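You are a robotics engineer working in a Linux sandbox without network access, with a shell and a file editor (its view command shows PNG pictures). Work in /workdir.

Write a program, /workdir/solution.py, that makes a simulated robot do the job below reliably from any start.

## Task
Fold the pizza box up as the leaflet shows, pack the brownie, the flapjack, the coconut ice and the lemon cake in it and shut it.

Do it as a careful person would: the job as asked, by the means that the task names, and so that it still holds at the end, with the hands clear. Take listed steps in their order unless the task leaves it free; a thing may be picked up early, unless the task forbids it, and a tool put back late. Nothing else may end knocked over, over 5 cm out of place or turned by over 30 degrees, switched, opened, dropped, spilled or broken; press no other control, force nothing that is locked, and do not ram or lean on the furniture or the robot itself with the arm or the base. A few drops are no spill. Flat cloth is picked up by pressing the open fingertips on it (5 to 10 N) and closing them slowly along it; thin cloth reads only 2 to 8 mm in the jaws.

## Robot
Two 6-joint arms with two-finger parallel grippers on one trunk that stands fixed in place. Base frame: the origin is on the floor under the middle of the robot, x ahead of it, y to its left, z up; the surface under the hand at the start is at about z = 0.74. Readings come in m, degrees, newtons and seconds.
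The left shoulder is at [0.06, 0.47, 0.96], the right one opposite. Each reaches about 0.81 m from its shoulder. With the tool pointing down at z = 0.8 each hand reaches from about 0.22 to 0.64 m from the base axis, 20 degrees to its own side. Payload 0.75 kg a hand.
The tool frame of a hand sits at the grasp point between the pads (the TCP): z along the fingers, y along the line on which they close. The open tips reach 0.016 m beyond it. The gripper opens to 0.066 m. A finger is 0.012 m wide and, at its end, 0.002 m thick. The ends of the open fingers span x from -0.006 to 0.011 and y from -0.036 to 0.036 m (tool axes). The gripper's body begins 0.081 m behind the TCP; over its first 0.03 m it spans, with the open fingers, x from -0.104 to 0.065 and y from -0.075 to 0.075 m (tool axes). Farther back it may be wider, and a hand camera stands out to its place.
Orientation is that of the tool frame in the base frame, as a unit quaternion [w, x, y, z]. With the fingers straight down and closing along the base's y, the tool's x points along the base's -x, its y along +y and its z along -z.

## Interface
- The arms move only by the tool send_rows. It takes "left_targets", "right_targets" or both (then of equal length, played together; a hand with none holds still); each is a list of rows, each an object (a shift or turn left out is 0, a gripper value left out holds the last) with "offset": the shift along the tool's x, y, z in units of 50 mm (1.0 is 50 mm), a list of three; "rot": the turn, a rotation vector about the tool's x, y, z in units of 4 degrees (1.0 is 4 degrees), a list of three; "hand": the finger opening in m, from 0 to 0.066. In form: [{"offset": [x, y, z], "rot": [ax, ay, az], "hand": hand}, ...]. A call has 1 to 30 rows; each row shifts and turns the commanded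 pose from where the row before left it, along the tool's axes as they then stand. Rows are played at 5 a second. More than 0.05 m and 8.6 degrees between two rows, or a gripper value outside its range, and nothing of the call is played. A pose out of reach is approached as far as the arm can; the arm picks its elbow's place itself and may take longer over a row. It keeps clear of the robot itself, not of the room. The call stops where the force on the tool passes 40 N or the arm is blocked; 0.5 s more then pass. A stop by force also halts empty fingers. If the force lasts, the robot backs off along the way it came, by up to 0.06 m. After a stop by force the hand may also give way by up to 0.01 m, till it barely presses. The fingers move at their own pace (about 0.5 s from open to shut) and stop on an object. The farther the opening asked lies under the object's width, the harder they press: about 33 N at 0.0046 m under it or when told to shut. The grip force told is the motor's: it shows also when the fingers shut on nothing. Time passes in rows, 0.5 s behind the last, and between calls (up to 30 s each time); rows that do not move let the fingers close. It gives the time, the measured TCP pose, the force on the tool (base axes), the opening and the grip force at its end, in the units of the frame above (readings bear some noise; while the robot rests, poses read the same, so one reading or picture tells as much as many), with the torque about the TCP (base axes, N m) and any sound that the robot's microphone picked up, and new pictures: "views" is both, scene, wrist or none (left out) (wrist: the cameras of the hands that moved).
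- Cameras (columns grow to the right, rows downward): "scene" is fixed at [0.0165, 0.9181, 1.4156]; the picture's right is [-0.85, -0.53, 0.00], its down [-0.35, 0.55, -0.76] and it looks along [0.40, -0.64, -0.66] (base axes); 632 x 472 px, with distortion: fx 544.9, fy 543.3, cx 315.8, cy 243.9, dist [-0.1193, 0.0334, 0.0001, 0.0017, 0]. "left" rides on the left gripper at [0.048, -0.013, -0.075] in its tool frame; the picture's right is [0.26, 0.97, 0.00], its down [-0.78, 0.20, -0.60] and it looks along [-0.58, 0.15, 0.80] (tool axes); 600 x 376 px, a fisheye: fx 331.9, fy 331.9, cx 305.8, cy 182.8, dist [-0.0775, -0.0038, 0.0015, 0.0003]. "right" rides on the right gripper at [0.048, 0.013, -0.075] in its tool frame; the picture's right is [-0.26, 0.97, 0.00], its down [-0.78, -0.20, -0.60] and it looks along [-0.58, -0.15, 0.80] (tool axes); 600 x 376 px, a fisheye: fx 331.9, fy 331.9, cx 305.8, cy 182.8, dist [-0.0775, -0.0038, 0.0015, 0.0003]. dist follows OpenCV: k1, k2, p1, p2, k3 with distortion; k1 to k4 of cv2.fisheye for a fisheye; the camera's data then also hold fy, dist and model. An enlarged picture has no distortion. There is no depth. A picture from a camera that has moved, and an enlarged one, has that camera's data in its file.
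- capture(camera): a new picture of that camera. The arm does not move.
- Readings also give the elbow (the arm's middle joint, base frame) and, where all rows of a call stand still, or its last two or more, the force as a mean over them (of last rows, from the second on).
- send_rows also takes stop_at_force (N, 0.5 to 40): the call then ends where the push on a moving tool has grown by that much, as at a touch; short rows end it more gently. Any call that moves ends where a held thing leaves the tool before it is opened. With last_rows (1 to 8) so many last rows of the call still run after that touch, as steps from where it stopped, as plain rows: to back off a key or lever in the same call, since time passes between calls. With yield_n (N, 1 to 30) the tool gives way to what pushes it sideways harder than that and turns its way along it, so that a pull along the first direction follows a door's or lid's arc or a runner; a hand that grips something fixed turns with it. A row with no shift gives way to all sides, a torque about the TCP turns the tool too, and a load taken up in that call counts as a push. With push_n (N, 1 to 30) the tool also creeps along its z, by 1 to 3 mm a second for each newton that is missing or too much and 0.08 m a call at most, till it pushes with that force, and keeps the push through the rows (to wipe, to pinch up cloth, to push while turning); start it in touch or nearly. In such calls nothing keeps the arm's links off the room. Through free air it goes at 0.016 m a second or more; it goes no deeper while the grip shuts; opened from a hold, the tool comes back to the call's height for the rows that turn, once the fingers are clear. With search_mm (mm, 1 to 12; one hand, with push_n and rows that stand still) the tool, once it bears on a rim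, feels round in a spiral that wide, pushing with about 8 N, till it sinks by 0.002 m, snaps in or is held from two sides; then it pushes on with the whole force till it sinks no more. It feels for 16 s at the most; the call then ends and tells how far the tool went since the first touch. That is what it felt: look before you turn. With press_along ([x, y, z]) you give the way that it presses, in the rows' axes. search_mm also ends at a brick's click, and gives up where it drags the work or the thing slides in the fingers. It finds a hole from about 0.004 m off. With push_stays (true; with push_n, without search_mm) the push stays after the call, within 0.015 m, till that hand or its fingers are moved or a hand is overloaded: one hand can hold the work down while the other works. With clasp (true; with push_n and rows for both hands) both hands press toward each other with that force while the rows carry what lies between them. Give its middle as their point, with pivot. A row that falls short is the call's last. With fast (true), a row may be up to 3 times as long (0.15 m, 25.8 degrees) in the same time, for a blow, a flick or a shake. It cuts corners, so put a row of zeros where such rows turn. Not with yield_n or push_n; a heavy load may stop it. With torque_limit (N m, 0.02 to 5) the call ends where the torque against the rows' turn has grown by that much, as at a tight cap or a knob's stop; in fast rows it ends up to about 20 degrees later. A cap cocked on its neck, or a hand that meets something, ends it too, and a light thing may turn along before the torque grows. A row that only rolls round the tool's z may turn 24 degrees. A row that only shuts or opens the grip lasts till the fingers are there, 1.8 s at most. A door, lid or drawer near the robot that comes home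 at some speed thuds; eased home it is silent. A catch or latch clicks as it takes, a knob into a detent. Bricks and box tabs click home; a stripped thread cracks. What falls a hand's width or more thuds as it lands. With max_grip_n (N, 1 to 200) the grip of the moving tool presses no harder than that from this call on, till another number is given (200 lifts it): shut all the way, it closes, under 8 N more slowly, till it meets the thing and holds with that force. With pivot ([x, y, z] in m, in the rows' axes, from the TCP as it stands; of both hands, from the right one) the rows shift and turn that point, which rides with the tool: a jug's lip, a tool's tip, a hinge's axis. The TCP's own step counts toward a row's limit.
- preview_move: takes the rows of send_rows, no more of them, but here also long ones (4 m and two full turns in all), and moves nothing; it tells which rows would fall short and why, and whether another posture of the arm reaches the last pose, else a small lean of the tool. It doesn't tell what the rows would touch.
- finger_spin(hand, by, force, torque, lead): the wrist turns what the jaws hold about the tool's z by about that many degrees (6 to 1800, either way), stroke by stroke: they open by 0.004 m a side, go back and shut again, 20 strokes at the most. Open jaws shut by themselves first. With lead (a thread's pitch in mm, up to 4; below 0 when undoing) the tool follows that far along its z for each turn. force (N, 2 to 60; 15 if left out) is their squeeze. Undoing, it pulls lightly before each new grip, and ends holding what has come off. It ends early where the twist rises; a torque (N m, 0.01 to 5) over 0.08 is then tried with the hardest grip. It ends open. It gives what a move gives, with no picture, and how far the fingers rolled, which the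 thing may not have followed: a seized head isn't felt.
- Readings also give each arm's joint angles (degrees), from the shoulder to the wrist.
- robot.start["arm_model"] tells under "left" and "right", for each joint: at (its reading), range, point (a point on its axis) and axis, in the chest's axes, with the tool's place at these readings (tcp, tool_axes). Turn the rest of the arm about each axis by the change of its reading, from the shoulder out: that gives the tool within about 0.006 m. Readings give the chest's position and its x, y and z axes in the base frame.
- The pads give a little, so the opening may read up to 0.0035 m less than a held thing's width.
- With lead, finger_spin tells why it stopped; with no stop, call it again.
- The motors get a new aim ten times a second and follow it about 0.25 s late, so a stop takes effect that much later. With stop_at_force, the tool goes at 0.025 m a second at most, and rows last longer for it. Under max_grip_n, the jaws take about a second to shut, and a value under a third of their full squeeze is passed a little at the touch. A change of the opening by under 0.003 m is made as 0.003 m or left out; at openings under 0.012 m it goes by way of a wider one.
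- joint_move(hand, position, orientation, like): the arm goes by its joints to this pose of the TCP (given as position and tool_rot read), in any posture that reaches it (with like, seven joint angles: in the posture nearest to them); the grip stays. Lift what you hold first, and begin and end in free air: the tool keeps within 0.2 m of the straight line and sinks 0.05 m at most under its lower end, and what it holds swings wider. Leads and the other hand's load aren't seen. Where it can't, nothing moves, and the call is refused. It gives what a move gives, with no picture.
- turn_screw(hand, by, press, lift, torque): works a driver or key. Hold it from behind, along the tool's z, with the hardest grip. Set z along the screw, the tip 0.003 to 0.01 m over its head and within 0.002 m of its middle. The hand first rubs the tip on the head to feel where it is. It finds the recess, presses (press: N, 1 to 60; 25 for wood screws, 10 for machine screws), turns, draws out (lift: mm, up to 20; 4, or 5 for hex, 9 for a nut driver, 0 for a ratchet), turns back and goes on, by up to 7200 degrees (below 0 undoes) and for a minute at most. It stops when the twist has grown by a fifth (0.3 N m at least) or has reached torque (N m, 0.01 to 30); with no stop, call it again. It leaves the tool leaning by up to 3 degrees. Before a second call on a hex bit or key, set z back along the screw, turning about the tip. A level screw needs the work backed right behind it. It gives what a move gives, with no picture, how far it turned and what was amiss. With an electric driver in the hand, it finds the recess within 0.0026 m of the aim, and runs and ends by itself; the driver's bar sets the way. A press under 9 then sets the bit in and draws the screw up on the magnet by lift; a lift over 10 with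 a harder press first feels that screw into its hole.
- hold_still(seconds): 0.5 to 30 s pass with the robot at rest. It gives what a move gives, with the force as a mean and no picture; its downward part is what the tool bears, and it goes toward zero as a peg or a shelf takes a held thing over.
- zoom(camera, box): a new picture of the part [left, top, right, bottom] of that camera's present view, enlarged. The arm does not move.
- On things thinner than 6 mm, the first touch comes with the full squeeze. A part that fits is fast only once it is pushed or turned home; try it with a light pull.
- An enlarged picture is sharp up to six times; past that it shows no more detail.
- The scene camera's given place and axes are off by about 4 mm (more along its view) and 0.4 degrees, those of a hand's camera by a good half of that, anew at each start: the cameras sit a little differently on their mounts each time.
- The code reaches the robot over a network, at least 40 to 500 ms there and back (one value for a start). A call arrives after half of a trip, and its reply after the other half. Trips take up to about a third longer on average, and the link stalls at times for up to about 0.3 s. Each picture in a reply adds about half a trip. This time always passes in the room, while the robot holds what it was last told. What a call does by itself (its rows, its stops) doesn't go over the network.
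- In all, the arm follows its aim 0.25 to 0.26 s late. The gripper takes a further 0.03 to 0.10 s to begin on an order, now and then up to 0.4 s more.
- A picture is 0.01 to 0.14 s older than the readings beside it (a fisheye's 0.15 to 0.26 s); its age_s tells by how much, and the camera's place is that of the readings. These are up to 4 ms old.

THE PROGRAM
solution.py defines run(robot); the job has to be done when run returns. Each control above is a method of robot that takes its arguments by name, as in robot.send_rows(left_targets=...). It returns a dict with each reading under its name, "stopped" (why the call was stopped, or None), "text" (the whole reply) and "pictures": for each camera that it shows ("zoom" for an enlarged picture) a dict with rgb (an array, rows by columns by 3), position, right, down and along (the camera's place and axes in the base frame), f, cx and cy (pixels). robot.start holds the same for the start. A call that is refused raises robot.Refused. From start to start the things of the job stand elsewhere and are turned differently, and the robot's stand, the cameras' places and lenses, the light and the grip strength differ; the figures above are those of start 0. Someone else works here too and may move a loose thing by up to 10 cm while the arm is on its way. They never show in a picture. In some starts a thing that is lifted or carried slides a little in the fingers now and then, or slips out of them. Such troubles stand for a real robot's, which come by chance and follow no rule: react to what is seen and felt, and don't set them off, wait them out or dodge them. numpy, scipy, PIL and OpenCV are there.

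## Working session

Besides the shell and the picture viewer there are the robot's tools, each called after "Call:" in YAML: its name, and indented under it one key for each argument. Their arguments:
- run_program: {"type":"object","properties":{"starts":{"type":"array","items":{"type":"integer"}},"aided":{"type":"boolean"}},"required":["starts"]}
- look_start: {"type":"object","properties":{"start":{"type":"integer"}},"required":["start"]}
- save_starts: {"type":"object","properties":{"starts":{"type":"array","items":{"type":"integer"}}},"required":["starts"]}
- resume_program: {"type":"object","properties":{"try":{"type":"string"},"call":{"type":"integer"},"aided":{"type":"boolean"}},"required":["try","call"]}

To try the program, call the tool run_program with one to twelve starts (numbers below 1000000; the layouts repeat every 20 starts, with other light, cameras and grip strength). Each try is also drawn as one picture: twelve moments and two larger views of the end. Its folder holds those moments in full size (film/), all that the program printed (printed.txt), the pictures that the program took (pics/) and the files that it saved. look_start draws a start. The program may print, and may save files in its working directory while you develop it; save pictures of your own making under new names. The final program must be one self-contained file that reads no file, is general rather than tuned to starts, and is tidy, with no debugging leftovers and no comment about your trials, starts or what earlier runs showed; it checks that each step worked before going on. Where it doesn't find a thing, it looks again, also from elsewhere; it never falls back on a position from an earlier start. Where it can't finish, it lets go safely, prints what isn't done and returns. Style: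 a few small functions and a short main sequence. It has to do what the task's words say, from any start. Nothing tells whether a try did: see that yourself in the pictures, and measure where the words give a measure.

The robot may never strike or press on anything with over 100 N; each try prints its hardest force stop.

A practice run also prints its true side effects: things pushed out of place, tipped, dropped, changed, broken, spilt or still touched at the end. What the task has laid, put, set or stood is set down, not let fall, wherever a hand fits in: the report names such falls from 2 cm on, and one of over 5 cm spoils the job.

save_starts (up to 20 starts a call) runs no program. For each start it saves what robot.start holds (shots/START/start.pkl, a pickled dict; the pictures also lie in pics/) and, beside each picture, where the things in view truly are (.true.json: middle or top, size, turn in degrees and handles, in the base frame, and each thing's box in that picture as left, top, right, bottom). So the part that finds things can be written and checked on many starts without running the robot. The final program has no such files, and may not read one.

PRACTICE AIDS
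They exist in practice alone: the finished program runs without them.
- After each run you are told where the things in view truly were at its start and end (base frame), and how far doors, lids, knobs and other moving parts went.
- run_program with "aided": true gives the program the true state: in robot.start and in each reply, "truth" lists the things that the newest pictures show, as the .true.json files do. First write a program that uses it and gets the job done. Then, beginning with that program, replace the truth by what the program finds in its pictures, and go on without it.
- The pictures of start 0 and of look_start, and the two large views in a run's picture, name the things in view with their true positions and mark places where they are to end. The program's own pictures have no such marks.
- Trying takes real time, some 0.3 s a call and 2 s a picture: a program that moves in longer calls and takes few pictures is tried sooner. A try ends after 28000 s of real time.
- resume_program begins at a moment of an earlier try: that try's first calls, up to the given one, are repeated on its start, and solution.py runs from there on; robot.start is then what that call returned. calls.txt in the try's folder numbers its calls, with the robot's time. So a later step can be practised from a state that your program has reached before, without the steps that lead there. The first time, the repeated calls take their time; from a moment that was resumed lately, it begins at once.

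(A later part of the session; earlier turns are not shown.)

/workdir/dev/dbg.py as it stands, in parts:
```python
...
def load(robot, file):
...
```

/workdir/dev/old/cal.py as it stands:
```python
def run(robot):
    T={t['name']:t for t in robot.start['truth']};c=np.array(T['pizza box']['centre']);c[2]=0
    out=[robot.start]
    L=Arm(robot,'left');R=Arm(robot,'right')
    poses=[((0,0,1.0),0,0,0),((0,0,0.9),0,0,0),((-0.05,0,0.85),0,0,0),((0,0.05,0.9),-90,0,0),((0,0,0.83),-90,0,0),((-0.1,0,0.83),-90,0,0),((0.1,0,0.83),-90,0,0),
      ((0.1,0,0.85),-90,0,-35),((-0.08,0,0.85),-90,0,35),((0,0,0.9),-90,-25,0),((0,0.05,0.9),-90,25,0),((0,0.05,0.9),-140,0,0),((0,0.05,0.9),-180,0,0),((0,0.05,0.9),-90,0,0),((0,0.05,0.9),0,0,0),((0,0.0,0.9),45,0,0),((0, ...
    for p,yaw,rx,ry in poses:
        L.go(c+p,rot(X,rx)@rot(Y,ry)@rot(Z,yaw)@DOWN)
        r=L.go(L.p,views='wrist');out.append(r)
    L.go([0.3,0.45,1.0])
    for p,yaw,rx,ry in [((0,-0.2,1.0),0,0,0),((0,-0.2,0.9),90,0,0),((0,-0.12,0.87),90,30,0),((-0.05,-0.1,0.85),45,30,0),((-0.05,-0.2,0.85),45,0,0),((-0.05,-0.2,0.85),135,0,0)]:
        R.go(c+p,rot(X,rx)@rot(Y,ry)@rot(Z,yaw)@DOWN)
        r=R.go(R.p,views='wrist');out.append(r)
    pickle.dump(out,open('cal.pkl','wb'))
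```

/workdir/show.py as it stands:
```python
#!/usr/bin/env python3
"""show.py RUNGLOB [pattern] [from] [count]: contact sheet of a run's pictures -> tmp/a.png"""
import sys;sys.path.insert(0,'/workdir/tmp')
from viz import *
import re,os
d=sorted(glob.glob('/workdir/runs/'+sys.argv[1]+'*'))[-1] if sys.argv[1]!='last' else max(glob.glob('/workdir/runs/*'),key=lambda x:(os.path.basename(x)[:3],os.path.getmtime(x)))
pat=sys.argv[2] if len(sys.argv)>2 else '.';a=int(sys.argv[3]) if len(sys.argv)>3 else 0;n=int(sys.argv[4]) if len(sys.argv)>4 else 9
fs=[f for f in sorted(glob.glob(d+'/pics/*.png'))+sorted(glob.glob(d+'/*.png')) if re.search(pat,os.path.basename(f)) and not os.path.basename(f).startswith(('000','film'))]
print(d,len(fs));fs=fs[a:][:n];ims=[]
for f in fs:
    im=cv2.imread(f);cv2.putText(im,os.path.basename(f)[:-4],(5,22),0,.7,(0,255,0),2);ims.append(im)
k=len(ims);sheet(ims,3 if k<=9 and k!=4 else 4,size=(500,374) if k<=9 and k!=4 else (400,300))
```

```bash
cd /workdir && cat dev/arm.py dev/see.py
```

```text
"""Fold the pizza box, pack the four cakes and shut it.

Lengths are in mm and angles in degrees. The world frame is the base frame with z = 0 on the table.
The box frame has its origin in the middle of the box's floor, v toward the lid and u across.
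"""
import cv2
import numpy as np
from scipy.ndimage import map_coordinates
from scipy.optimize import least_squares
from scipy.spatial.transform import Rotation

X, Y, Z = np.eye(3)
TABLE = 740.0
DOWN = np.diag([-1.0, 1.0, -1.0])
OPEN = 66.0


class Trouble(Exception):
    """A step that cannot be done."""


def rot(axis, degrees=1.0):
    return cv2.Rodrigues(np.asarray(axis, float) * np.radians(degrees))[0]


def rotvec(R):
    return Rotation.from_matrix(R).as_rotvec(degrees=True)


def sin(degrees):
    return np.sin(np.radians(degrees))


def cos(degrees):
    return np.cos(np.radians(degrees))


def atan(y, x):
    return np.degrees(np.arctan2(y, x))


def norm(v):
    return np.linalg.norm(v, axis=-1)


def vec(*values):
    return np.array(values, float)


# ------------------------------------------------------------------ arms
UPPER, FORE, WRIST = np.hypot(60, 300), 300.0, 199.7
TIP = vec(2.5, 0, 16)
FLANGE = np.array([[0, 0, 1], [0, 1, 0], [-1, 0, 0.0]])
LIMITS = np.array([[-175, 175], [-102, 68], [24, 176], [-172, 172], [8, 124], [-172, 172.0]])
NEUTRAL = vec(0, 0, 90, 0, 60, 0)
STIFFNESS = vec(43, 265, 227, 10, 60, 10)
SAG = vec(0, 2.3, 2.0, 5, 4, 0)


def tool(yaw, lean=0, toward=0):
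    """Fingers down, turned by `yaw`, with the wrist leaning toward the compass direction `toward`."""
    return rot(vec(-sin(toward), cos(toward), 0), lean) @ rot(Z, yaw) @ DOWN


def shoulder(side):
    return vec(60, 470 * side, 960 - TABLE)


def kinematics(side, q):
    """The point between the fingertips, the tool's axes, and each joint's axis and place."""
    p, R, joints = shoulder(side), np.eye(3), []
    links = (0 * X, vec(60, 0, 300), 0 * X, FORE * X, 0 * X, WRIST * X + FLANGE @ TIP)
    for axis, angle, link in zip((-side * Z, Y, Y, -side * X, Y, -side * X), q - vec(0, 0, 90, 0, 0, 0), links):
        joints.append((R @ axis, p))
        R = R @ rot(axis, angle)
        p = p + R @ link
    return p, R @ FLANGE, np.array(joints)


def posture(side, p, R, near=NEUTRAL):
    """The joint angles that put the fingertips at p with axes R, with the wrist's rolls nearest to `near`."""
    w = p - R @ (TIP + WRIST * Z) - shoulder(side)
    d = min(norm(w), UPPER + FORE - 1e-3)
    rise = atan(w[2], norm(w[:2]))
    a = np.degrees(np.arccos((UPPER ** 2 + d ** 2 - FORE ** 2) / (2 * UPPER * d)))
    b = np.degrees(np.arccos((FORE ** 2 + d ** 2 - UPPER ** 2) / (2 * FORE * d)))
    q0, q1 = -side * atan(w[1], w[0]), 90 - rise - a - atan(60, 300)
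    M = (rot(Z, -side * q0) @ rot(Y, b - rise)).T @ R @ FLANGE.T
    q = vec(q0, q1, b - rise - q1 + 90, -side * atan(M[1, 0], -M[2, 0]), atan(norm(M[1:, 0]), M[0, 0]),
            -side * atan(M[0, 1], M[0, 2]))
    return near + (q - near + 180) % 360 - 180


def slack(q):
    """Degrees left to the nearest joint limit or to a straight wrist."""
    return min(np.min(q - LIMITS[:, 0]), np.min(LIMITS[:, 1] - q))


class Hand:
    """One arm, commanded in true poses: joint offsets, sag, friction and softness are allowed for.

    A waypoint is (fingertips' middle, tool axes, opening, newtons to press down with)."""

    def __init__(self, robot, name):
        self.robot, self.name, self.side = robot, name, 1 if name == 'left' else -1
        self.offsets, self.mount_error, self.opening = np.zeros(6), np.zeros(6), OPEN
        self.read(robot.start)
        picture, (p, R, _) = robot.start['pictures'][name], kinematics(self.side, self.q)
        axes = np.transpose([picture['right'], picture['down'], picture['along']])
        self.mount = (R.T @ (1000 * np.array(picture['position']) - TABLE * Z - p),
                      R.T @ Rotation.from_matrix(axes).as_matrix())
        self.sync()

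    def read(self, reply):
        get = lambda key: np.array(reply[f'{self.name}_{key}'])
        R = Rotation.from_quat(get('tool_rot'), scalar_first=True).as_matrix()
        self.q = posture(self.side, 1000 * get('position') - TABLE * Z + R @ TIP, R, np.delete(get('joint angles'), 2))
        self.reply, self.force = reply, get('ft_force')
        self.gap, self.squeeze = 1000 * get('opening'), get('gripper_force')

    def sync(self):
        """Command the pose that the arm is in, so that the rows have a known pose to count from."""
        self.aim, self.press, self.lead, self.trim = self.q.copy(), 0, np.zeros(6), np.zeros(6)
        self.sent = self.q + self.give(self.q, 0)[0]
        p, R, _ = kinematics(self.side, self.sent)
        self.read(self.robot.joint_move(
            hand=self.name, position=list((p - R @ TIP + TABLE * Z) / 1000), like=list(np.insert(self.sent, 2, 0)),
            orientation=list(Rotation.from_matrix(R).as_quat(scalar_first=True))))

    def give(self, q, press):
        """How far each joint must be commanded past q to bear the arm and press, and the play of its friction."""
        p, R, joints = kinematics(self.side, q)
        tip, mass = (np.cross(joints[:, 0], point - joints[:, 1])[:, 2] / 1000 for point in (p, p - 116 * R[:, 2]))
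        return SAG * mass - np.degrees(press * tip / STIFFNESS), vec(0.23, 1.58 * abs(mass[1]), 0.45, 0.17, 0.13, 0.3)

    def pose(self):
        return kinematics(self.side, self.q + self.offsets)[:2]

    def goal(self):
        return kinematics(self.side, self.aim + self.offsets)[:2]

    def camera(self, q, offsets, mount_error):
        p, R, _ = kinematics(self.side, q + offsets)
        return p + R @ (self.mount[0] + mount_error[:3]), R @ rot(mount_error[3:]) @ self.mount[1]

    def rows(self, q, opening, press):
        """One row to the joint angles q, or two where one would be too long."""
        give, play = self.give(q, press)
        self.lead = np.clip(self.lead + 3 * (q - self.aim), -play, play)
        p0, R0, _ = kinematics(self.side, self.sent)
        self.aim, self.press, self.sent = q, press, q + give + self.trim + self.lead
        p1, R1, _ = kinematics(self.side, self.sent)
        shift, turn = R0.T @ (p1 - R1 @ TIP - p0 + R0 @ TIP), rotvec(R0.T @ R1)
        n = int(max(norm(shift) / 49, norm(turn) / 8.5)) + 1
        grip = {} if opening is None else {'hand': float(np.clip(opening, 0, OPEN)) / 1000}
        self.opening = self.opening if opening is None else opening
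        return [{'offset': list(shift @ rot(turn, i / n) / 50 / n), 'rot': list(turn / 4 / n), **grip} for i in range(n)]

    def steps(self, waypoints, step):
        """Joint angles, opening and press for each row along straight lines through the waypoints."""
        q, p0, R0, g0, f0 = self.aim + self.offsets, *self.goal(), self.opening, self.press
        for p, R, g, f in waypoints:
            r, t = rotvec(R @ R0.T), 0
            dt = full = 1 / np.ceil(max(norm(p - p0) / step, norm(r) / 7.6, 0.1))
            while t < 1 - 1e-6:
                s = min(1, t + dt)
                then = posture(self.side, p0 + s * (p - p0), rot(r, s) @ R0, q)
                if slack(then - self.offsets) < min(0, slack(q - self.offsets) - 0.5):
                    raise Trouble(f'the {self.name} arm cannot reach far enough')
                if abs(then - q).max() > 16:
                    dt /= 2
                    continue
                q, t, dt = then, s, min(full, 2 * dt)
                yield q - self.offsets, None if g is None else g0 + s * (g - g0), f0 + s * (f - f0)
            p0, R0, g0, f0 = p, R, g0 if g is None else g, f

    def play(self, steps, **options):
        """Play the steps; tells whether they ran to their end."""
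        rows = [row for step in list(steps) for row in self.rows(*step)]
        for i in range(0, len(rows), 30):
            self.read(self.robot.send_rows(**{self.name + '_targets': rows[i:i + 30]}, **options))
            if self.reply['stopped'] or 'out of reach' in self.reply['text']:
                self.sync()
                return False
        return True

    def move(self, *waypoints, step=35, **options):
        return self.play(self.steps(waypoints, step), **options)

    def go(self, p, R=None, opening=None, press=0, **options):
        return self.move((p, self.goal()[1] if R is None else R, opening, press), **options)

    def grip(self, opening, newtons):
        return self.play([(self.aim, opening, self.press)], max_grip_n=newtons)

    def travel(self, p, R, opening=None, height=110):
        """Go up, swing across above the work by the joints, and go down to p."""
        here, attitude = self.goal()
        steps = list(self.steps([(vec(*here[:2], height), attitude, None, 0)], 40)) if here[2] < height - 5 else []
        start = steps[-1][0] if steps else self.aim
        end = posture(self.side, vec(*p[:2], max(height, p[2])), R) - self.offsets
        if slack(end) < 0:
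            raise Trouble(f'the {self.name} arm cannot reach far enough')
        way = [kinematics(self.side, start + t * (end - start)) for t in np.linspace(0, 1, 11)]
        pace = max(max(norm(a[0] - b[0]) / 42, norm(rotvec(a[1].T @ b[1])) / 7.8) for a, b in zip(way, way[1:]))
        n = int(max(10 * pace, abs(end - start).max() / 16)) + 1
        self.trim = np.zeros(6)
        done = self.play(steps + [(start + t * (end - start), opening, 0) for t in np.arange(1, n + 1) / n])
        return done and (p[2] >= height or self.go(p, R))

    def settle(self, tolerance=1.2):
        for _ in range(3):
            if norm(self.pose()[0] - self.goal()[0]) < tolerance:
                return
            self.trim += 0.7 * (self.aim - self.q)
            self.play([(self.aim, None, self.press)])

    def look(self):
        self.play([(self.aim, None, self.press)])
        return View(self.robot.capture(camera=self.name)['pictures'][self.name], self)


# ------------------------------------------------------------------ the box as hinged panels
def mirrored(half):
    return half + [(-u, v) for u, v in half[::-1]]


def make_panels():
    """name: (parent, middle of its crease, direction from the crease outward, outline), all as laid flat."""
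    panels = {
        'floor': (None, (0, 0), 0, mirrored([(86.5, -91.6), (86.5, 91.6)])),
        'front': ('floor', (0, -91.6), -90, mirrored([(88.5, -142.6), (88.5, -91.6)])),
        'top': ('front', (0, -142.6), -90, mirrored([(84.5, -149.3), (84.5, -142.6)])),
        'inner': ('top', (0, -149.3), -90, mirrored([(31, -198), (32, -201), (64, -201), (65, -198), (82, -198),
                                                     (84.5, -149.3)])),
        'back': ('floor', (0, 91.6), 90, mirrored([(87, 91.6), (87, 143)])),
        'lid': ('back', (0, 143), 90, mirrored([(81.6, 143), (81.6, 316)])),
        'flap': ('lid', (0, 316), 90, mirrored([(78, 316), (66.5, 358.5)]))}
    wing = [(81.6, 150), (91, 151.5), (99, 156), (108, 166), (117, 179), (126, 196), (126, 293), (81.6, 309.5)]
    ear = [(90, 88.3), (136.5, 88.3), (136.5, 127), (126, 147.5), (90, 147.5)]
    for name, s in (('near', -1), ('far', 1)):
        outline = [(86.5 * s, -88.3), (138 * s, -88.3), (138 * s, 88.3), (86.5 * s, 88.3)]
        panels[f'{name} side'] = ('floor', (86.5 * s, 0), 90 - 90 * s, outline)
        panels[f'{name} wing'] = ('lid', (81.6 * s, 245), 90 - 90 * s, [(u * s, v) for u, v in wing])
        for end, e in (('front', -1), ('back', 1)):
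            panels[f'{name} {end} ear'] = (f'{name} side', (113 * s, 88.3 * e), 90 * e, [(u * s, v * e) for u, v in ear])
    return panels


def edge_points(outline):
    """Points along an outline in the card's middle plane, with their outward normals."""
    corners = np.c_[outline, np.full(len(outline), 1.5)]
    sense = np.sign(cv2.contourArea(np.float32(outline), True))
    found = [(a + (b - a) * s / norm(b - a), sense * np.cross(b - a, Z) / norm(b - a))
             for a, b in zip(corners, np.roll(corners, -1, 0)) for s in np.arange(3, norm(b - a) - 2, 4)]
    return np.array(found).transpose(1, 0, 2)


PANELS = make_panels()
NAMES = list(PANELS)
EDGES = [edge_points(outline) for *_, outline in PANELS.values()]
EDGE_OWNER = np.concatenate([np.full(edge.shape[1], i) for i, edge in enumerate(EDGES)])
EDGE_POINT, EDGE_NORMAL = np.concatenate(EDGES, 1)


class Box:
    """Where the box lies (x, y, yaw) and how far each of its creases is folded."""

    def __init__(self, place, folds=None):
        self.place, self.folds = np.array(place, float), dict(folds or dict.fromkeys(NAMES, 0.0))

    def axes(self):
        return rot(Z, self.place[2])

    def at(self, u, v, z=0):
        return vec(*self.place[:2], 0) + self.axes() @ vec(u, v, z)

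    def frames(self):
        """For each panel, the turn and shift that take it from the flat blank into the world."""
        frames = {None: (self.axes(), self.at(0, 0))}
        for name, (parent, crease, outward, _) in PANELS.items():
            (R, t), pivot = frames[parent], vec(*crease, 1.5)
            fold = rot(vec(sin(outward), -cos(outward), 0), self.folds[name])
            frames[name] = R @ fold, t + R @ (pivot - fold @ pivot)
        return [np.array([frames[name][k] for name in NAMES]) for k in (0, 1)]

    def edges(self, eye, which=slice(None)):
        """Edge points as they show from `eye`, their outward normals and the directions they run in."""
        R, t = (part[EDGE_OWNER[which]] for part in self.frames())
        p, out = np.einsum('nij,nj->ni', R, EDGE_POINT[which]) + t, np.einsum('nij,nj->ni', R, EDGE_NORMAL[which])
        face = R[:, :, 2] * np.sign(np.sum(R[:, :, 2] * (eye - p), 1))[:, None]
        return p + 1.5 * face * (np.sum(out * (eye - p), 1) < 0)[:, None], out, np.cross(face, out)

    def covers(self, eye, points):
        """Whether the rays from `eye` through the points meet the box."""
        hit = np.zeros(len(points), bool)
        for (*_, outline), R, t in zip(PANELS.values(), *self.frames()):
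            o, d = (eye - t) @ R, (points - eye) @ R
            s = (1.5 - o[2]) / (d[:, 2] + 1e-9)
            hull = cv2.convexHull(np.float32(outline))[:, 0]
            a, b = np.roll(hull, -1, 0) - hull, (o + s[:, None] * d)[:, None, :2] - hull
            hit |= (s > 0) & np.all(a[:, 0] * b[..., 1] > a[:, 1] * b[..., 0], 1)
        return hit

    def outline(self, eye):
        """The edge points on the box's silhouette from `eye`, and unit steps from them away from the box."""
        p, out, along = self.edges(eye)
        away = np.cross(along, p - eye)
        away *= (np.sign(np.sum(away * out, 1)) / norm(away))[:, None]
        which = np.flatnonzero(~self.covers(eye, p + 3 * away) & ~self.covers(eye, p + 7 * away))
        return which, p[which], away[which]


# ------------------------------------------------------------------ seeing the box
class View:
    """A hand camera's picture. `warmth` is positive on card, negative on the table and near 0 elsewhere."""

    def __init__(self, picture, hand):
        self.picture, self.hand, self.q = picture, hand, hand.q.copy()
        self.eye, self.axes = hand.camera(self.q, hand.offsets, hand.mount_error)
        self.rgb = cv2.GaussianBlur(np.float32(picture['rgb']), (0, 0), 0.7)
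        self.contrast = self.rgb[..., 0] - self.rgb[..., 2]
        self.warmth = self.contrast / (self.rgb.sum(2) + 60)
        self.kind = np.float32(self.warmth > 0.085) - np.float32(self.warmth < -0.04)

    def project(self, points, nudge=np.zeros(6)):
        """Pixels of world points; `nudge` shifts and turns the camera about the hand's fingertips."""
        pivot = self.eye + self.axes @ vec(0, 30, 100)
        d = ((points - pivot - nudge[:3]) @ rot(nudge[3:]) + pivot - self.eye) @ self.axes
        r, c = norm(d[..., :2]) + 1e-9, self.picture
        t = np.minimum(np.arctan2(r, d[..., 2]), 1.5)
        t = t * np.polyval([*c['dist'][3::-1], 1], t * t) / r
        return d[..., :2] * t[..., None] * (c['f'], c['fy']) + (c['cx'], c['cy'])

    def sample(self, image, pixels, order=1):
        return map_coordinates(image, [pixels[..., 1], pixels[..., 0]], order=order)

    def score(self, box):
        """How much of the box's silhouette has card just inside and table just outside, less what has not."""
        _, p, away = box.outline(self.eye)
        inside, outside = (self.sample(self.kind, self.project(p + s * away), 0) for s in (-3, 3))
        return np.sum((inside > 0) & (outside < 0)) - np.sum((inside < 0) | (outside > 0))

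    def search(self, box, reach, spin):
        """Move the box to the best of a grid of places around its own."""
        _, p, away = box.outline(self.eye)
        steps = np.arange(-reach, reach + 1, 10.0)
        shifts = np.stack(np.meshgrid(steps, steps, [0]), -1).reshape(-1, 1, 3)
        centre, best = box.at(0, 0), (-np.inf, 0)
        for turn in np.arange(-spin, spin + 1, 3.0):
            inside, outside = (self.sample(self.kind, self.project(
                (p[::4] + s * away[::4] - centre) @ rot(Z, turn).T + centre + shifts), 0) for s in (-9, 9))
            scores = np.sum((inside > 0) & (outside < 0), 1) - 0.5 * np.sum((inside < 0) | (outside > 0), 1)
            if scores.max() > best[0]:
                best = scores.max(), vec(*shifts[scores.argmax(), 0, :2], turn)
        box.place += best[1]

    def edge_offsets(self, pixels, normals, reach):
        """Distances along the normals to the nearest change from card to table (NaN where there is none)."""
        steps = np.arange(-reach - 3, reach + 3.1, 0.5)
        line = pixels[:, None] + steps[:, None] * normals[:, None]
        contrast, kind = self.sample(self.contrast, line), self.sample(self.kind, line, 0)
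        slope = contrast[:, 4:-8] - contrast[:, 8:-4]
        strength = np.where((kind[:, :-12] > 0) & (kind[:, 12:] < 0), slope, 0) * (1 - 0.3 * abs(steps[6:-6]) / reach)
        rows, best = np.arange(len(pixels)), np.clip(strength.argmax(1), 1, slope.shape[1] - 2)
        before, at, after = (slope[rows, best + k] for k in (-1, 0, 1))
        fine = np.clip(0.5 * (before - after) / np.minimum(before - 2 * at + after, -1e-3), -1, 1)
        return np.where(strength[rows, best] > 10, steps[6:-6][best] + 0.5 * fine, np.nan)

    def fit(self, box, place_sd, camera_sd, fold_sd):
        """Fit the box's place, its folds and the camera to the silhouette.

        Returns the fitted box, the camera's nudge, the covariance and the number of edge points that agree."""
        names = list(fold_sd)
        sd = np.r_[np.repeat(place_sd, (2, 1)), np.repeat(camera_sd, 3), [fold_sd[name] for name in names]]
        x = np.zeros(len(sd))
        model = lambda x: Box(box.place + x[:3], {**box.folds, **{n: box.folds[n] + d for n, d in zip(names, x[9:])}})
        for reach in (30, 20, 12, 7, 4, 3):
            which, p, away = model(x).outline(self.eye)
            pixels = self.project(p, x[3:9])
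            normals = self.project(p + away, x[3:9]) - pixels
            normals /= norm(normals)[:, None] + 1e-9
            offsets = self.edge_offsets(pixels, normals, reach)
            which, pixels, normals, offsets = (a[np.isfinite(offsets)] for a in (which, pixels, normals, offsets))
            J = np.transpose([np.sum((self.project(model(y).edges(self.eye, which)[0], y[3:9]) - pixels) * normals, 1)
                              for y in x + 1e-4 * np.eye(len(x))]) / 1e-4
            step, scale = np.zeros(len(x)), max(0.6, reach / 6)
            for _ in range(10):
                weight = 0.3 / (scale ** 2 + (offsets - J @ step) ** 2)
                information = J.T @ (J * weight[:, None]) + np.diag(sd ** -2.0)
                step = np.linalg.solve(information, J.T @ (weight * offsets) - x / sd ** 2)
            x = x + step
        return model(x), x[3:9], np.linalg.inv(information), np.sum(abs(offsets - J @ step) < 1.2)
```

```bash
cd /workdir && cat dev/cal.py dev/dbg.py dev/e1.py
```

```text
# ------------------------------------------------------------------ calibration
def sighting(view, box):
    """The camera's pose in the box frame, measured in one picture of the flat blank, with its covariance."""
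    _, nudge, covariance, support = view.fit(box, (0.01, 0.01), (20, 5), {})
    pivot, R = view.eye + view.axes @ vec(0, 30, 100) + nudge[:3], rot(nudge[3:]) @ view.axes
    noise = covariance[3:9, 3:9] + np.diag(np.repeat([0.9, 0.2], 3) ** 2)
    B = box.axes()
    return view.hand, view.q, (pivot - box.at(0, 0)) @ B, B.T @ R, np.linalg.inv(np.linalg.cholesky(noise)), support


def adjust(hands, box, sightings):
    """Find the joint offsets, camera mounts and box place that explain the sightings; returns their misfits."""
    def misfits(x):
        B, errors = rot(Z, x[2]), []
        for hand, q, pivot, R, whiten, _ in sightings:
            eye, axes = hand.camera(q, *x[3:].reshape(2, 2, 6)[hands.index(hand)])
            shift = B @ pivot + vec(*x[:2], 0) - eye - axes @ vec(0, 30, 100)
            errors.append(whiten @ np.r_[shift, rotvec(B @ R @ axes.T)])
        return np.array(errors)

    sd = np.tile(np.repeat([2.5, 2.5, 0.3], (6, 3, 3)), 2)
    x = np.r_[box.place, np.ravel([(hand.offsets, hand.mount_error) for hand in hands])]
    x = least_squares(lambda x: np.r_[misfits(x).ravel(), x[3:] / sd], x, loss='soft_l1', f_scale=2, ftol=1e-4).x
    box.place = x[:3]
    for hand, (offsets, mount_error) in zip(hands, x[3:].reshape(2, 2, 6)):
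        hand.offsets, hand.mount_error = offsets, mount_error
    return norm(misfits(x))


def park(hand):
    hand.travel(vec(270, 400 * hand.side, 200), tool(0), OPEN, height=max(130, hand.goal()[0][2]))


# Viewpoints: x, y from the box's middle, z, then yaw, lean and the direction of the lean.
SURVEY = {'left': [(290, 110, 170, 0, 0, 0), (340, 220, 130, -90, 0, 0), (380, 320, 150, -120, 20, 90),
                   (300, 100, 120, -90, 35, 0), (400, 100, 120, -90, 35, 180), (330, 0, 130, 0, 30, 90),
                   (330, 40, 130, 90, 10, 90), (330, 200, 140, 90, 30, 90), (300, 260, 140, 0, 25, -90)],
          'right': [(300, -250, 200, 60, 10, -110), (340, -260, 130, 90, 0, 0), (300, -170, 130, 0, 30, -90),
                    (330, -150, 130, -90, 40, -110), (380, -220, 150, 130, 20, 180), (260, -220, 140, 45, 20, 0)]}


def calibrate(left, right):
    """Find the flat blank and use it as a target to calibrate both arms and their cameras."""
    box, sightings = Box((350, 200, 0)), []
    left.travel(vec(270, 240, 260), tool(0), OPEN)
    left.look().search(box, 200, 45)
    for hand in (left, right):
        for i, (x, dy, z, *attitude) in enumerate(SURVEY[hand.name]):
            p, R = vec(x, box.place[1] + dy, z), tool(*attitude)
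            while slack(posture(hand.side, p, R)) < 6 and abs(p[1]) < 470:
                p[1] += 20 * hand.side
            hand.travel(p, R)
            view, seen = hand.look(), Box(box.place)
            if i < 3:
                view.search(seen, 50, 9)
            sightings.append(sighting(view, seen))
            misfit = adjust([left, right], box, [s for s in sightings if s[-1] > 40])
        park(hand)
    log([int(s[-1]) for s in sightings], misfit)
    return box



import pickle, time, os, re, copy
np.set_printoptions(suppress=True, linewidth=200, precision=1)
LOG = open('log.txt', 'w')
START = int(re.findall(r'start(\d+)', os.getcwd())[0])
TRUE = {'left side': 'near side', 'right side': 'far side', 'left front ear': 'near front ear', 'right front ear': 'far front ear', 'left back ear': 'near back ear',
        'right back ear': 'far back ear', 'front wall': 'front', 'wall top': 'top', 'inner wall': 'inner', 'back wall': 'back', 'lid': 'lid', 'left lid wing': 'near wing',
        'right lid wing': 'far wing', 'lid flap': 'flap'}
SHORT = {'near side': 'NS', 'far side': 'FS', 'near front ear': 'nf', 'far front ear': 'ff', 'near back ear': 'nb', 'far back ear': 'fb', 'front': 'F', 'top': 'T', 'inner': 'I',
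         'back': 'B', 'lid': 'lid', 'near wing': 'nw', 'far wing': 'fw', 'flap': 'fl', 'floor': ''}
KNOWN, SHOWN, LAST, CALLS, VERBOSE = {}, {}, {}, [0], [True]
def log(*a): print(*a, file=LOG, flush=True)
def truth(reply):
    T = {t['name'].replace('pizza box ', ''): t for t in reply.get('truth', [])}
    LAST.update(T)
    KNOWN.update({TRUE[k]: t['now'] for k, t in T.items() if k in TRUE})
    return T
def true_box():
    b = LAST['pizza box']
    return Box([b['centre'][0] * 1000, b['centre'][1] * 1000, b['yaw']], {**dict.fromkeys(NAMES, 0.0), **KNOWN})
def angles(reply):
    T = truth(reply); s = ''
    for k, v in KNOWN.items():
        if abs(v - SHOWN.get(k, 0)) > 1.5: s += f' {SHORT[k]}={v:.0f}'; SHOWN[k] = v
    if 'pizza box' in T:
        b = T['pizza box']; t = f' [{b["centre"][0]*1000:.0f},{b["centre"][1]*1000:.0f},{b["yaw"]:.0f}' + (f' tilt{b["tilt"]}]' if b['tilt'] else ']')
        if t != SHOWN.get('box'): s += t; SHOWN['box'] = t
    return s
def ints(v): return ','.join(f'{x:.0f}' for x in v)
def trace(h):
    (p, R), (g, G) = h.pose(), h.goal(); r = h.reply
    words = [l[:200] for l in r['text'].split('\n') if any(w in l for w in ('sound', 'heard', 'short', 'reach', 'click', 'thud', 'clear of'))]
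    a = angles(r)
    if VERBOSE[0] or words or r['stopped']:
        log(f'{h.name[0]}#{CALLS[0]} @{ints(g)} e{ints(p - g)} F{ints(h.force)} M{ints(100 * np.array(r[h.name + "_moment"])[:2])} a{ints(10 * rotvec(R @ G.T)[:2])} g{h.gap:.1f}/{h.squeeze:.0f}{a}', (r['stopped'] or '')[:100], *words)
class Counted:
    def __init__(s, robot): s.robot, s.start, s.Refused = robot, robot.start, robot.Refused
    def __getattr__(s, k):
        f = getattr(s.robot, k)
        def call(**o):
            CALLS[0] += 1
            r = f(**o); truth(r); return r
        return call
_play = Hand.play
def play(self, steps, **o):
    ok = _play(self, steps, **o); trace(self); return ok
Hand.play = play
_look = Hand.look
def look(self):
    was, VERBOSE[0] = VERBOSE[0], False
    v = _look(self); VERBOSE[0] = was
    pickle.dump(dict(picture=v.picture, name=self.name, q=v.q, eye=v.eye, axes=v.axes, mount=self.mount, offsets=self.offsets, mount_error=self.mount_error, t=self.reply['t'], gap=self.gap,
                     truth=dict(LAST), known=dict(KNOWN)), open(f'view{CALLS[0]:04d}.pkl', 'wb'))
    return v
Hand.look = look
def snap(robot, cam='scene'): robot.capture(camera=cam)
def save(name, hands, **things):
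    """Checkpoint for resume_program."""
    state = dict(hands=[{k: v for k, v in vars(h).items() if k not in ('robot', 'reply')} for h in hands], known=KNOWN, last=LAST, calls=CALLS[0],
                 things={k: (type(v).__name__, {a: b for a, b in vars(v).items()}) if hasattr(v, '__dict__') else (None, v) for k, v in things.items()})
    pickle.dump(state, open(f'ck_{name}.pkl', 'wb')); log('CKPT', name, CALLS[0])
def load(robot, file):
    state = pickle.load(open(file, 'rb')); hands = []
    for d in state['hands']:
        h = Hand.__new__(Hand); vars(h).update(d); h.robot, h.reply = robot, robot.start; hands.append(h)
    KNOWN.update(state['known']); LAST.update(state['last']); CALLS[0] = state['calls']; things = {}
    for k, (cls, v) in state['things'].items():
        if cls: things[k] = globals()[cls].__new__(globals()[cls]); vars(things[k]).update(v)
        else: things[k] = v
    return hands, things
def resumed(robot):
    """The checkpoint that this run resumes from, if any."""
    if robot.start['t'] > 0:
        import glob
        tag = open('/workdir/dev/resume.txt').read().split()
        return load(robot, glob.glob(f'/workdir/runs/{tag[0]}_start{START}/ck_{tag[1]}.pkl')[0])
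def calibrated(robot):
    """Both hands and the box, from the cache if this start has been surveyed before."""
    left, right = Hand(robot, 'left'), Hand(robot, 'right')
    file = f'/workdir/cache/cal{START}.pkl'
    VERBOSE[0] = False
    park(right)
    if os.path.exists(file):
        place, left.offsets, left.mount_error, right.offsets, right.mount_error = pickle.load(open(file, 'rb')); box = Box(place)
    else:
        box = calibrate(left, right)
        pickle.dump((box.place, left.offsets, left.mount_error, right.offsets, right.mount_error), open(file, 'wb'))
    VERBOSE[0] = True
    return left, right, box
WIDTH = {'side': 51.5, 'wing': 44.4, 'flap': 42.5, 'inner': 55.4}
def straddle(box, name, twist, lean, gap, inside, press=0, z=0, opening=None):
    _, crease, outward, _ = PANELS['top' if name == 'inner' else name]
    heading = box.place[2] + outward
    e = vec(cos(heading), sin(heading), 0)
    n = e * cos(lean) + Z * sin(lean)
    R = rot(n, twist * max(lean, 0)) @ tool(box.place[2] - (90 if outward % 180 == 0 else 0), lean, heading + 180)
    return box.at(*crease, z + max(3 + 2 * max(0, sin(lean)), -gap * sin(lean))) - inside * e + n * gap / 2, R, gap if opening is None else opening, press
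def ease(hand, way):
    q, least = NEUTRAL, 99
    for p, R, *_ in way:
        q = posture(hand.side, p, R, q); least = min(least, slack(q))
    return least
def locate(box, hand):
    view = hand.look()
    box.folds.update(KNOWN)
    seen, nudge, cov, support = view.fit(box, (8, 3), (0.5, 0.15), {})
    box.place = seen.place
    log('  seen', box.place, 'true', true_box().place, 'n', support)
def run(robot):
    robot = Counted(robot)
    left, right, box = calibrated(robot)
    P, L0 = 19, -2.6
    for name, G, mode in {18: [('near side', 6, 'hold'), ('near side', 14, 'hold'), ('near side', 28, 'hold'), ('near wing', 10, 'fine'), ('far side', 10, 'fine')],
                    78: [('far side', 10, 'hold'), ('far side', 10, 'rock'), ('near side', 10, 'rock'), ('near side', 20, 'fine'), ('far side', 20, 'fine')]}[START]:
        w = WIDTH[name.split()[-1]]
        d = 63 - w
        twist = max((0, 0.4, -0.4), key=lambda t: min(14, ease(left, [straddle(box, name, t, lean, 60, d) for lean in range(0, 46, 5)])))
        log('---', name, G, mode)
        at = lambda *a, **k: straddle(box, name, twist, *a, **k)
        VERBOSE[0] = False
        left.travel(*at(0, 66, d, z=120)[:3]); locate(box, left)
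        left.move(at(L0, 66, d, z=8), max_grip_n=200); left.settle()
        left.move(at(L0, 66, d, P))
        left.grip(0, G)
        def tell():
            e = box.axes() @ vec(*PANELS[name][1], 0); e = box.axes() @ X * np.sign(PANELS[name][1][0])
            p, R = left.pose(); n = R[:, 1] * np.sign(R[:, 1] @ e)
            log(f't{left.reply["t"]:.1f} lean {np.degrees(np.arcsin(n[2])):.1f} th {KNOWN[name]:.1f} g{left.gap:.1f}/{left.squeeze:.0f} zA {(p - n * left.gap / 2)[2]:.1f} zO {(p + n * left.gap / 2)[2]:.1f} F{ints(left.force)}')
        tell()
        gap = lambda lean: d * cos(lean) + w * cos(np.degrees(np.arcsin(d / w * sin(lean)))) - 3
        for lean in {'hold': (5, 5, 5, 5, 5, 5), 'rock': (5, 0, 5, 0, 5, 0, 5), 'fine': (0, 3, 6, 9, 12, 15, 18, 21, 24)}[mode]:
            left.move(at(lean, gap(lean), d, P, opening=0)); tell()
            if left.gap < w - 6: break
        p, R = left.goal()
        left.go(p + 6 * Z, R); left.go(p + 8 * Z, R, 66)
        left.go(p + 40 * Z, R, 66)
```

View /workdir/start0/pics/000_scene.png

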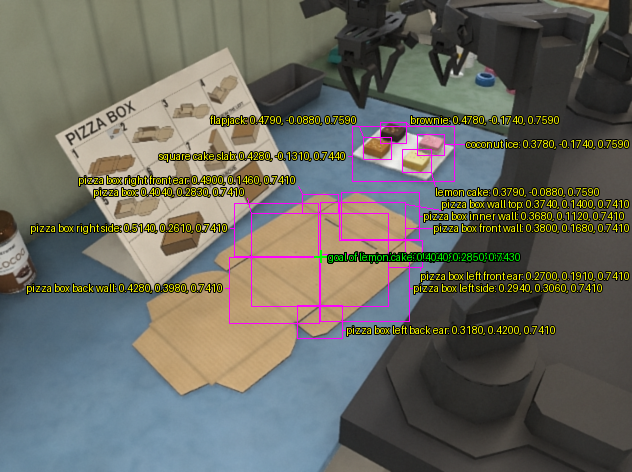

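```bash
cd /workdir && ls runs pics cache tmp shots/0 shots/0/pics && cat tmp/viz.py | head -60 && ls runs/022_start18 runs/022_start18/film
```

```text
cache:
cal18.pkl
cal38.pkl
cal58.pkl
cal78.pkl

pics:

runs:
002_start4
003_start0
004_start18
005_start13
005_start18
005_start4
006_start18
007_start18
008_start18
009_start18
010_start18
011_start18
012_start18
013_start18
014_start18
015_start18
016_start0
016_start13
016_start18
016_start38
016_start4
016_start5
017_start18
017_start8
018_start18
018_start3
018_start8
019_start18
019_start38
019_start58
019_start78
020_start18
020_start38
020_start58
020_start78
021_start18
021_start38
021_start78
022_start18
022_start78

shots/0:
pics
start.pkl

shots/0/pics:
000_left.json
000_left.png
000_left.true.json
000_right.json
000_right.png
000_right.true.json
000_scene.json
000_scene.png
000_scene.true.json

tmp:
a.png
b.png
c.png
jfit.py
kin.py
lib.py
m0.png
m12.png
m18.png
m6.png
maps.py
mosaic.png
mosaic.py
pnp.py
stiff.py
t1.py
t2.py
trk.py
viz.py
import numpy as np,cv2,json,glob
HALF=[(0,-198),(30,-198),(32,-201),(64,-201),(66,-198),(82,-198),(84.5,-149.3),(84.5,-142.6),(88.5,-142.6),(88.5,-97),(86.5,-91.6),(86.5,-88.3),(90,-88.3),(90,-147.5),(126,-147.5),(136.5,-127),(136.5,-88.3),(138,-88.3),(138,88.3),(136.5,88.3),(136.5,127),(126,147.5),(90,147.5),(90,88.3),(87,88.3),(87,143),(83,143),(83,150),(91,151.5),(99,156),(108,166),(117,179),(126,196),(126,293),(83,309),(83,316),(78,316),(66.5,358.5),(0,358.5)]
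OUT=np.array(HALF+[(-u,v) for u,v in HALF[::-1]])/1000
def project(p,P):
    d=np.asarray(P)-p['position'];x=d@np.array(p['right']);y=d@np.array(p['down']);z=d@np.array(p['along'])
    k=p.get('dist');m=p.get('model')
    if m=='fisheye':
        r=np.hypot(x,y)+1e-12;t=np.arctan2(r,z);t2=t*t;s=t*(1+t2*(k[0]+t2*(k[1]+t2*(k[2]+t2*k[3]))))/r;a,b=x*s,y*s
    else:
        a,b=x/z,y/z
        if m=='radial':
            r2=a*a+b*b;s=1+r2*(k[0]+r2*(k[1]+r2*k[4]))
            a,b=a*s+2*k[2]*a*b+k[3]*(r2+2*a*a),b*s+k[2]*(r2+2*b*b)+2*k[3]*a*b
    return np.stack([a*p['f']+p['cx'],b*p.get('fy',p['f'])+p['cy']],-1)
def load(fn):
    p=json.load(open(fn.replace('.png','.json')));p={k:(np.array(v) if isinstance(v,list) else v) for k,v in p.items()};p['rgb']=cv2.imread(fn)[:,:,::-1].copy();return p
def dense(poly,step=0.003):
    out=[]
    for a,b in zip(poly[:-1],poly[1:]):
        n=max(1,int(np.linalg.norm(b-a)/step));out+=[a+(b-a)*i/n for i in range(n)]
    return np.array(out)
def world(uv,c,yaw,z=0.743):
    a=np.radians(yaw);return np.stack([c[0]+np.cos(a)*uv[:,0]-np.sin(a)*uv[:,1],c[1]+np.sin(a)*uv[:,0]+np.cos(a)*uv[:,1],np.full(len(uv),z)],-1)
def overlay(p,P,col=(0,0,255),im=None):
    im=p['rgb'][:,:,::-1].copy() if im is None else im
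    for x,y in project(p,P):
        if 0<=x<im.shape[1] and 0<=y<im.shape[0]: im[int(y+.5)%im.shape[0],int(x+.5)%im.shape[1]]=col
    return im
def sheet(ims,cols=3,fn='tmp/a.png',size=None):
    h=max(i.shape[0] for i in ims);w=max(i.shape[1] for i in ims)
    if size: w,h=size;ims=[cv2.resize(i,None,fx=min(w/i.shape[1],h/i.shape[0]),fy=min(w/i.shape[1],h/i.shape[0]),interpolation=cv2.INTER_AREA) for i in ims]
    rows=(len(ims)+cols-1)//cols;S=np.zeros((rows*h,cols*w,3),'u1')
    for k,i in enumerate(ims): i=i[:h,:w];S[k//cols*h:k//cols*h+i.shape[0],k%cols*w:k%cols*w+i.shape[1]]=i
    cv2.imwrite(fn,S)
runs/022_start18:
calls.txt
film
film.png
log.txt
pics
printed.txt
solution.py
view0007.pkl
view0020.pkl
view0038.pkl
view0051.pkl
view0070.pkl

runs/022_start18/film:
00_0s.png
01_12s.png
02_18s.png
03_29s.png
04_36s.png
05_48s.png
06_57s.png
07_73s.png
08_79s.png
09_90s.png
10_98s.png
11_108s.png
```

```bash
cd /workdir && ls runs/002_start4/pics runs/003_start0/pics | head -60; cat shots/0/pics/000_scene.true.json | python3 -c "
import json,sys
for t in json.load(sys.stdin): print(t)" | cut -c1-400 | head -40
```

```text
runs/002_start4/pics:
000_left.json
000_left.png
000_right.json
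000_right.png
000_scene.json
000_scene.png
001_zoom.json
001_zoom.png
002_zoom.json
002_zoom.png
003_zoom.json
003_zoom.png
004_zoom.json
004_zoom.png
005_zoom.json
005_zoom.png
006_zoom.json
006_zoom.png
007_zoom.json
007_zoom.png
008_zoom.json
008_zoom.png
009_zoom.json
009_zoom.png
010_zoom.json
010_zoom.png
011_zoom.json
011_zoom.png

runs/003_start0/pics:
000_left.json
000_left.png
000_right.json
000_right.png
000_scene.json
000_scene.png
001_zoom.json
001_zoom.png
002_zoom.json
002_zoom.png
003_zoom.json
003_zoom.png
004_zoom.json
004_zoom.png
005_zoom.json
005_zoom.png
006_zoom.json
006_zoom.png
007_zoom.json
007_zoom.png
008_zoom.json
008_zoom.png
009_zoom.json
009_zoom.png
010_zoom.json
010_zoom.png
011_zoom.json
011_zoom.png
012_zoom.json
time_s
things
```

```bash
cd /workdir && python3 -c "
import json,sys
for t in json.load(open('shots/0/pics/000_scene.true.json'))['things']: print(t)" | cut -c1-420 | head -40; ./show.py 002 zoom 0 12
```

```text
{'name': 'pizza box', 'centre': [0.404, 0.283, 0.741], 'size': [0.173, 0.183, 0.003], 'yaw': -12.0, 'tilt': 0, 'foot_top_z': [0.74, 0.743], 'box': [251, 213, 388, 306]}
{'name': 'brownie', 'centre': [0.478, -0.174, 0.759], 'size': [0.048, 0.048, 0.022], 'yaw': -91.0, 'tilt': 0, 'foot_top_z': [0.748, 0.769], 'box': [380, 122, 406, 143]}
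{'name': 'pizza box inside', 'top': [0.404, 0.285, 0.743], 'size': [0.146, 0.146], 'yaw': -12.0}
{'name': 'flapjack', 'centre': [0.479, -0.088, 0.759], 'size': [0.048, 0.048, 0.022], 'yaw': -89.0, 'tilt': 0, 'foot_top_z': [0.748, 0.769], 'box': [363, 137, 391, 159]}
{'name': 'coconut ice', 'centre': [0.378, -0.174, 0.759], 'size': [0.048, 0.048, 0.022], 'yaw': -87.0, 'tilt': 0, 'foot_top_z': [0.748, 0.769], 'box': [417, 134, 444, 155]}
{'name': 'lemon cake', 'centre': [0.379, -0.088, 0.759], 'size': [0.048, 0.048, 0.022], 'yaw': -90.0, 'tilt': 0, 'foot_top_z': [0.748, 0.769], 'box': [402, 149, 431, 172]}
{'name': 'square cake slab', 'centre': [0.428, -0.131, 0.744], 'size': [0.165, 0.19, 0.008], 'yaw': -90.0, 'tilt': 0, 'foot_top_z': [0.74, 0.748], 'box': [352, 126, 454, 181]}
{'name': 'pizza box inner wall', 'centre': [0.368, 0.112, 0.741], 'handles': [[0.365, 0.096, 0.741]], 'moves': 'turns', 'axis': [-0.98, 0.2, 0.0], 'pivot': [0.374, 0.137, 0.741], 'now': 0.0, 'shut_open': [90.0, 0.0], 'box': [341, 192, 419, 239]}
{'name': 'pizza box front wall', 'centre': [0.38, 0.168, 0.741], 'moves': 'turns', 'axis': [-0.98, 0.2, 0.0], 'pivot': [0.385, 0.194, 0.741], 'now': -0.0, 'shut_open': [90.0, 0.0], 'box': [320, 202, 405, 254]}
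{'name': 'pizza box wall top', 'centre': [0.374, 0.14, 0.741], 'moves': 'turns', 'axis': [-0.98, 0.2, 0.0], 'pivot': [0.375, 0.144, 0.741], 'now': -0.0, 'shut_open': [90.0, 0.0], 'box': [339, 202, 405, 240]}
{'name': 'pizza box left front ear', 'centre': [0.27, 0.191, 0.741], 'handles': [[0.276, 0.167, 0.741]], 'moves': 'turns', 'axis': [-0.98, 0.2, 0.0], 'pivot': [0.276, 0.22, 0.741], 'now': -0.0, 'shut_open': [90.0, 0.0], 'box': [388, 240, 422, 267]}
{'name': 'pizza box left side', 'centre': [0.294, 0.306, 0.741], 'moves': 'turns', 'axis': [0.2, 0.98, 0.0], 'pivot': [0.319, 0.301, 0.741], 'now': 0.0, 'shut_open': [90.0, 0.0], 'box': [320, 254, 409, 321]}
{'name': 'pizza box right front ear', 'centre': [0.49, 0.146, 0.741], 'handles': [[0.481, 0.124, 0.741]], 'moves': 'turns', 'axis': [-0.98, 0.2, 0.0], 'pivot': [0.496, 0.174, 0.741], 'now': -0.0, 'shut_open': [90.0, 0.0], 'box': [302, 194, 338, 213]}
{'name': 'pizza box right side', 'centre': [0.514, 0.261, 0.741], 'moves': 'turns', 'axis': [-0.2, -0.98, 0.0], 'pivot': [0.489, 0.266, 0.741], 'now': 0.0, 'shut_open': [90.0, 0.0], 'box': [234, 203, 318, 256]}
{'name': 'pizza box back wall', 'centre': [0.428, 0.398, 0.741], 'moves': 'turns', 'axis': [0.98, -0.2, 0.0], 'pivot': [0.422, 0.373, 0.741], 'now': -0.0, 'shut_open': [90.0, 0.0], 'box': [229, 257, 319, 323]}
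{'name': 'pizza box left back ear', 'centre': [0.318, 0.42, 0.741], 'handles': [[0.332, 0.44, 0.741]], 'moves': 'turns', 'axis': [0.98, -0.2, 0.0], 'pivot': [0.311, 0.393, 0.741], 'now': 0.0, 'shut_open': [90.0, 0.0], 'box': [297, 305, 342, 338]}
/workdir/runs/002_start4 11
```

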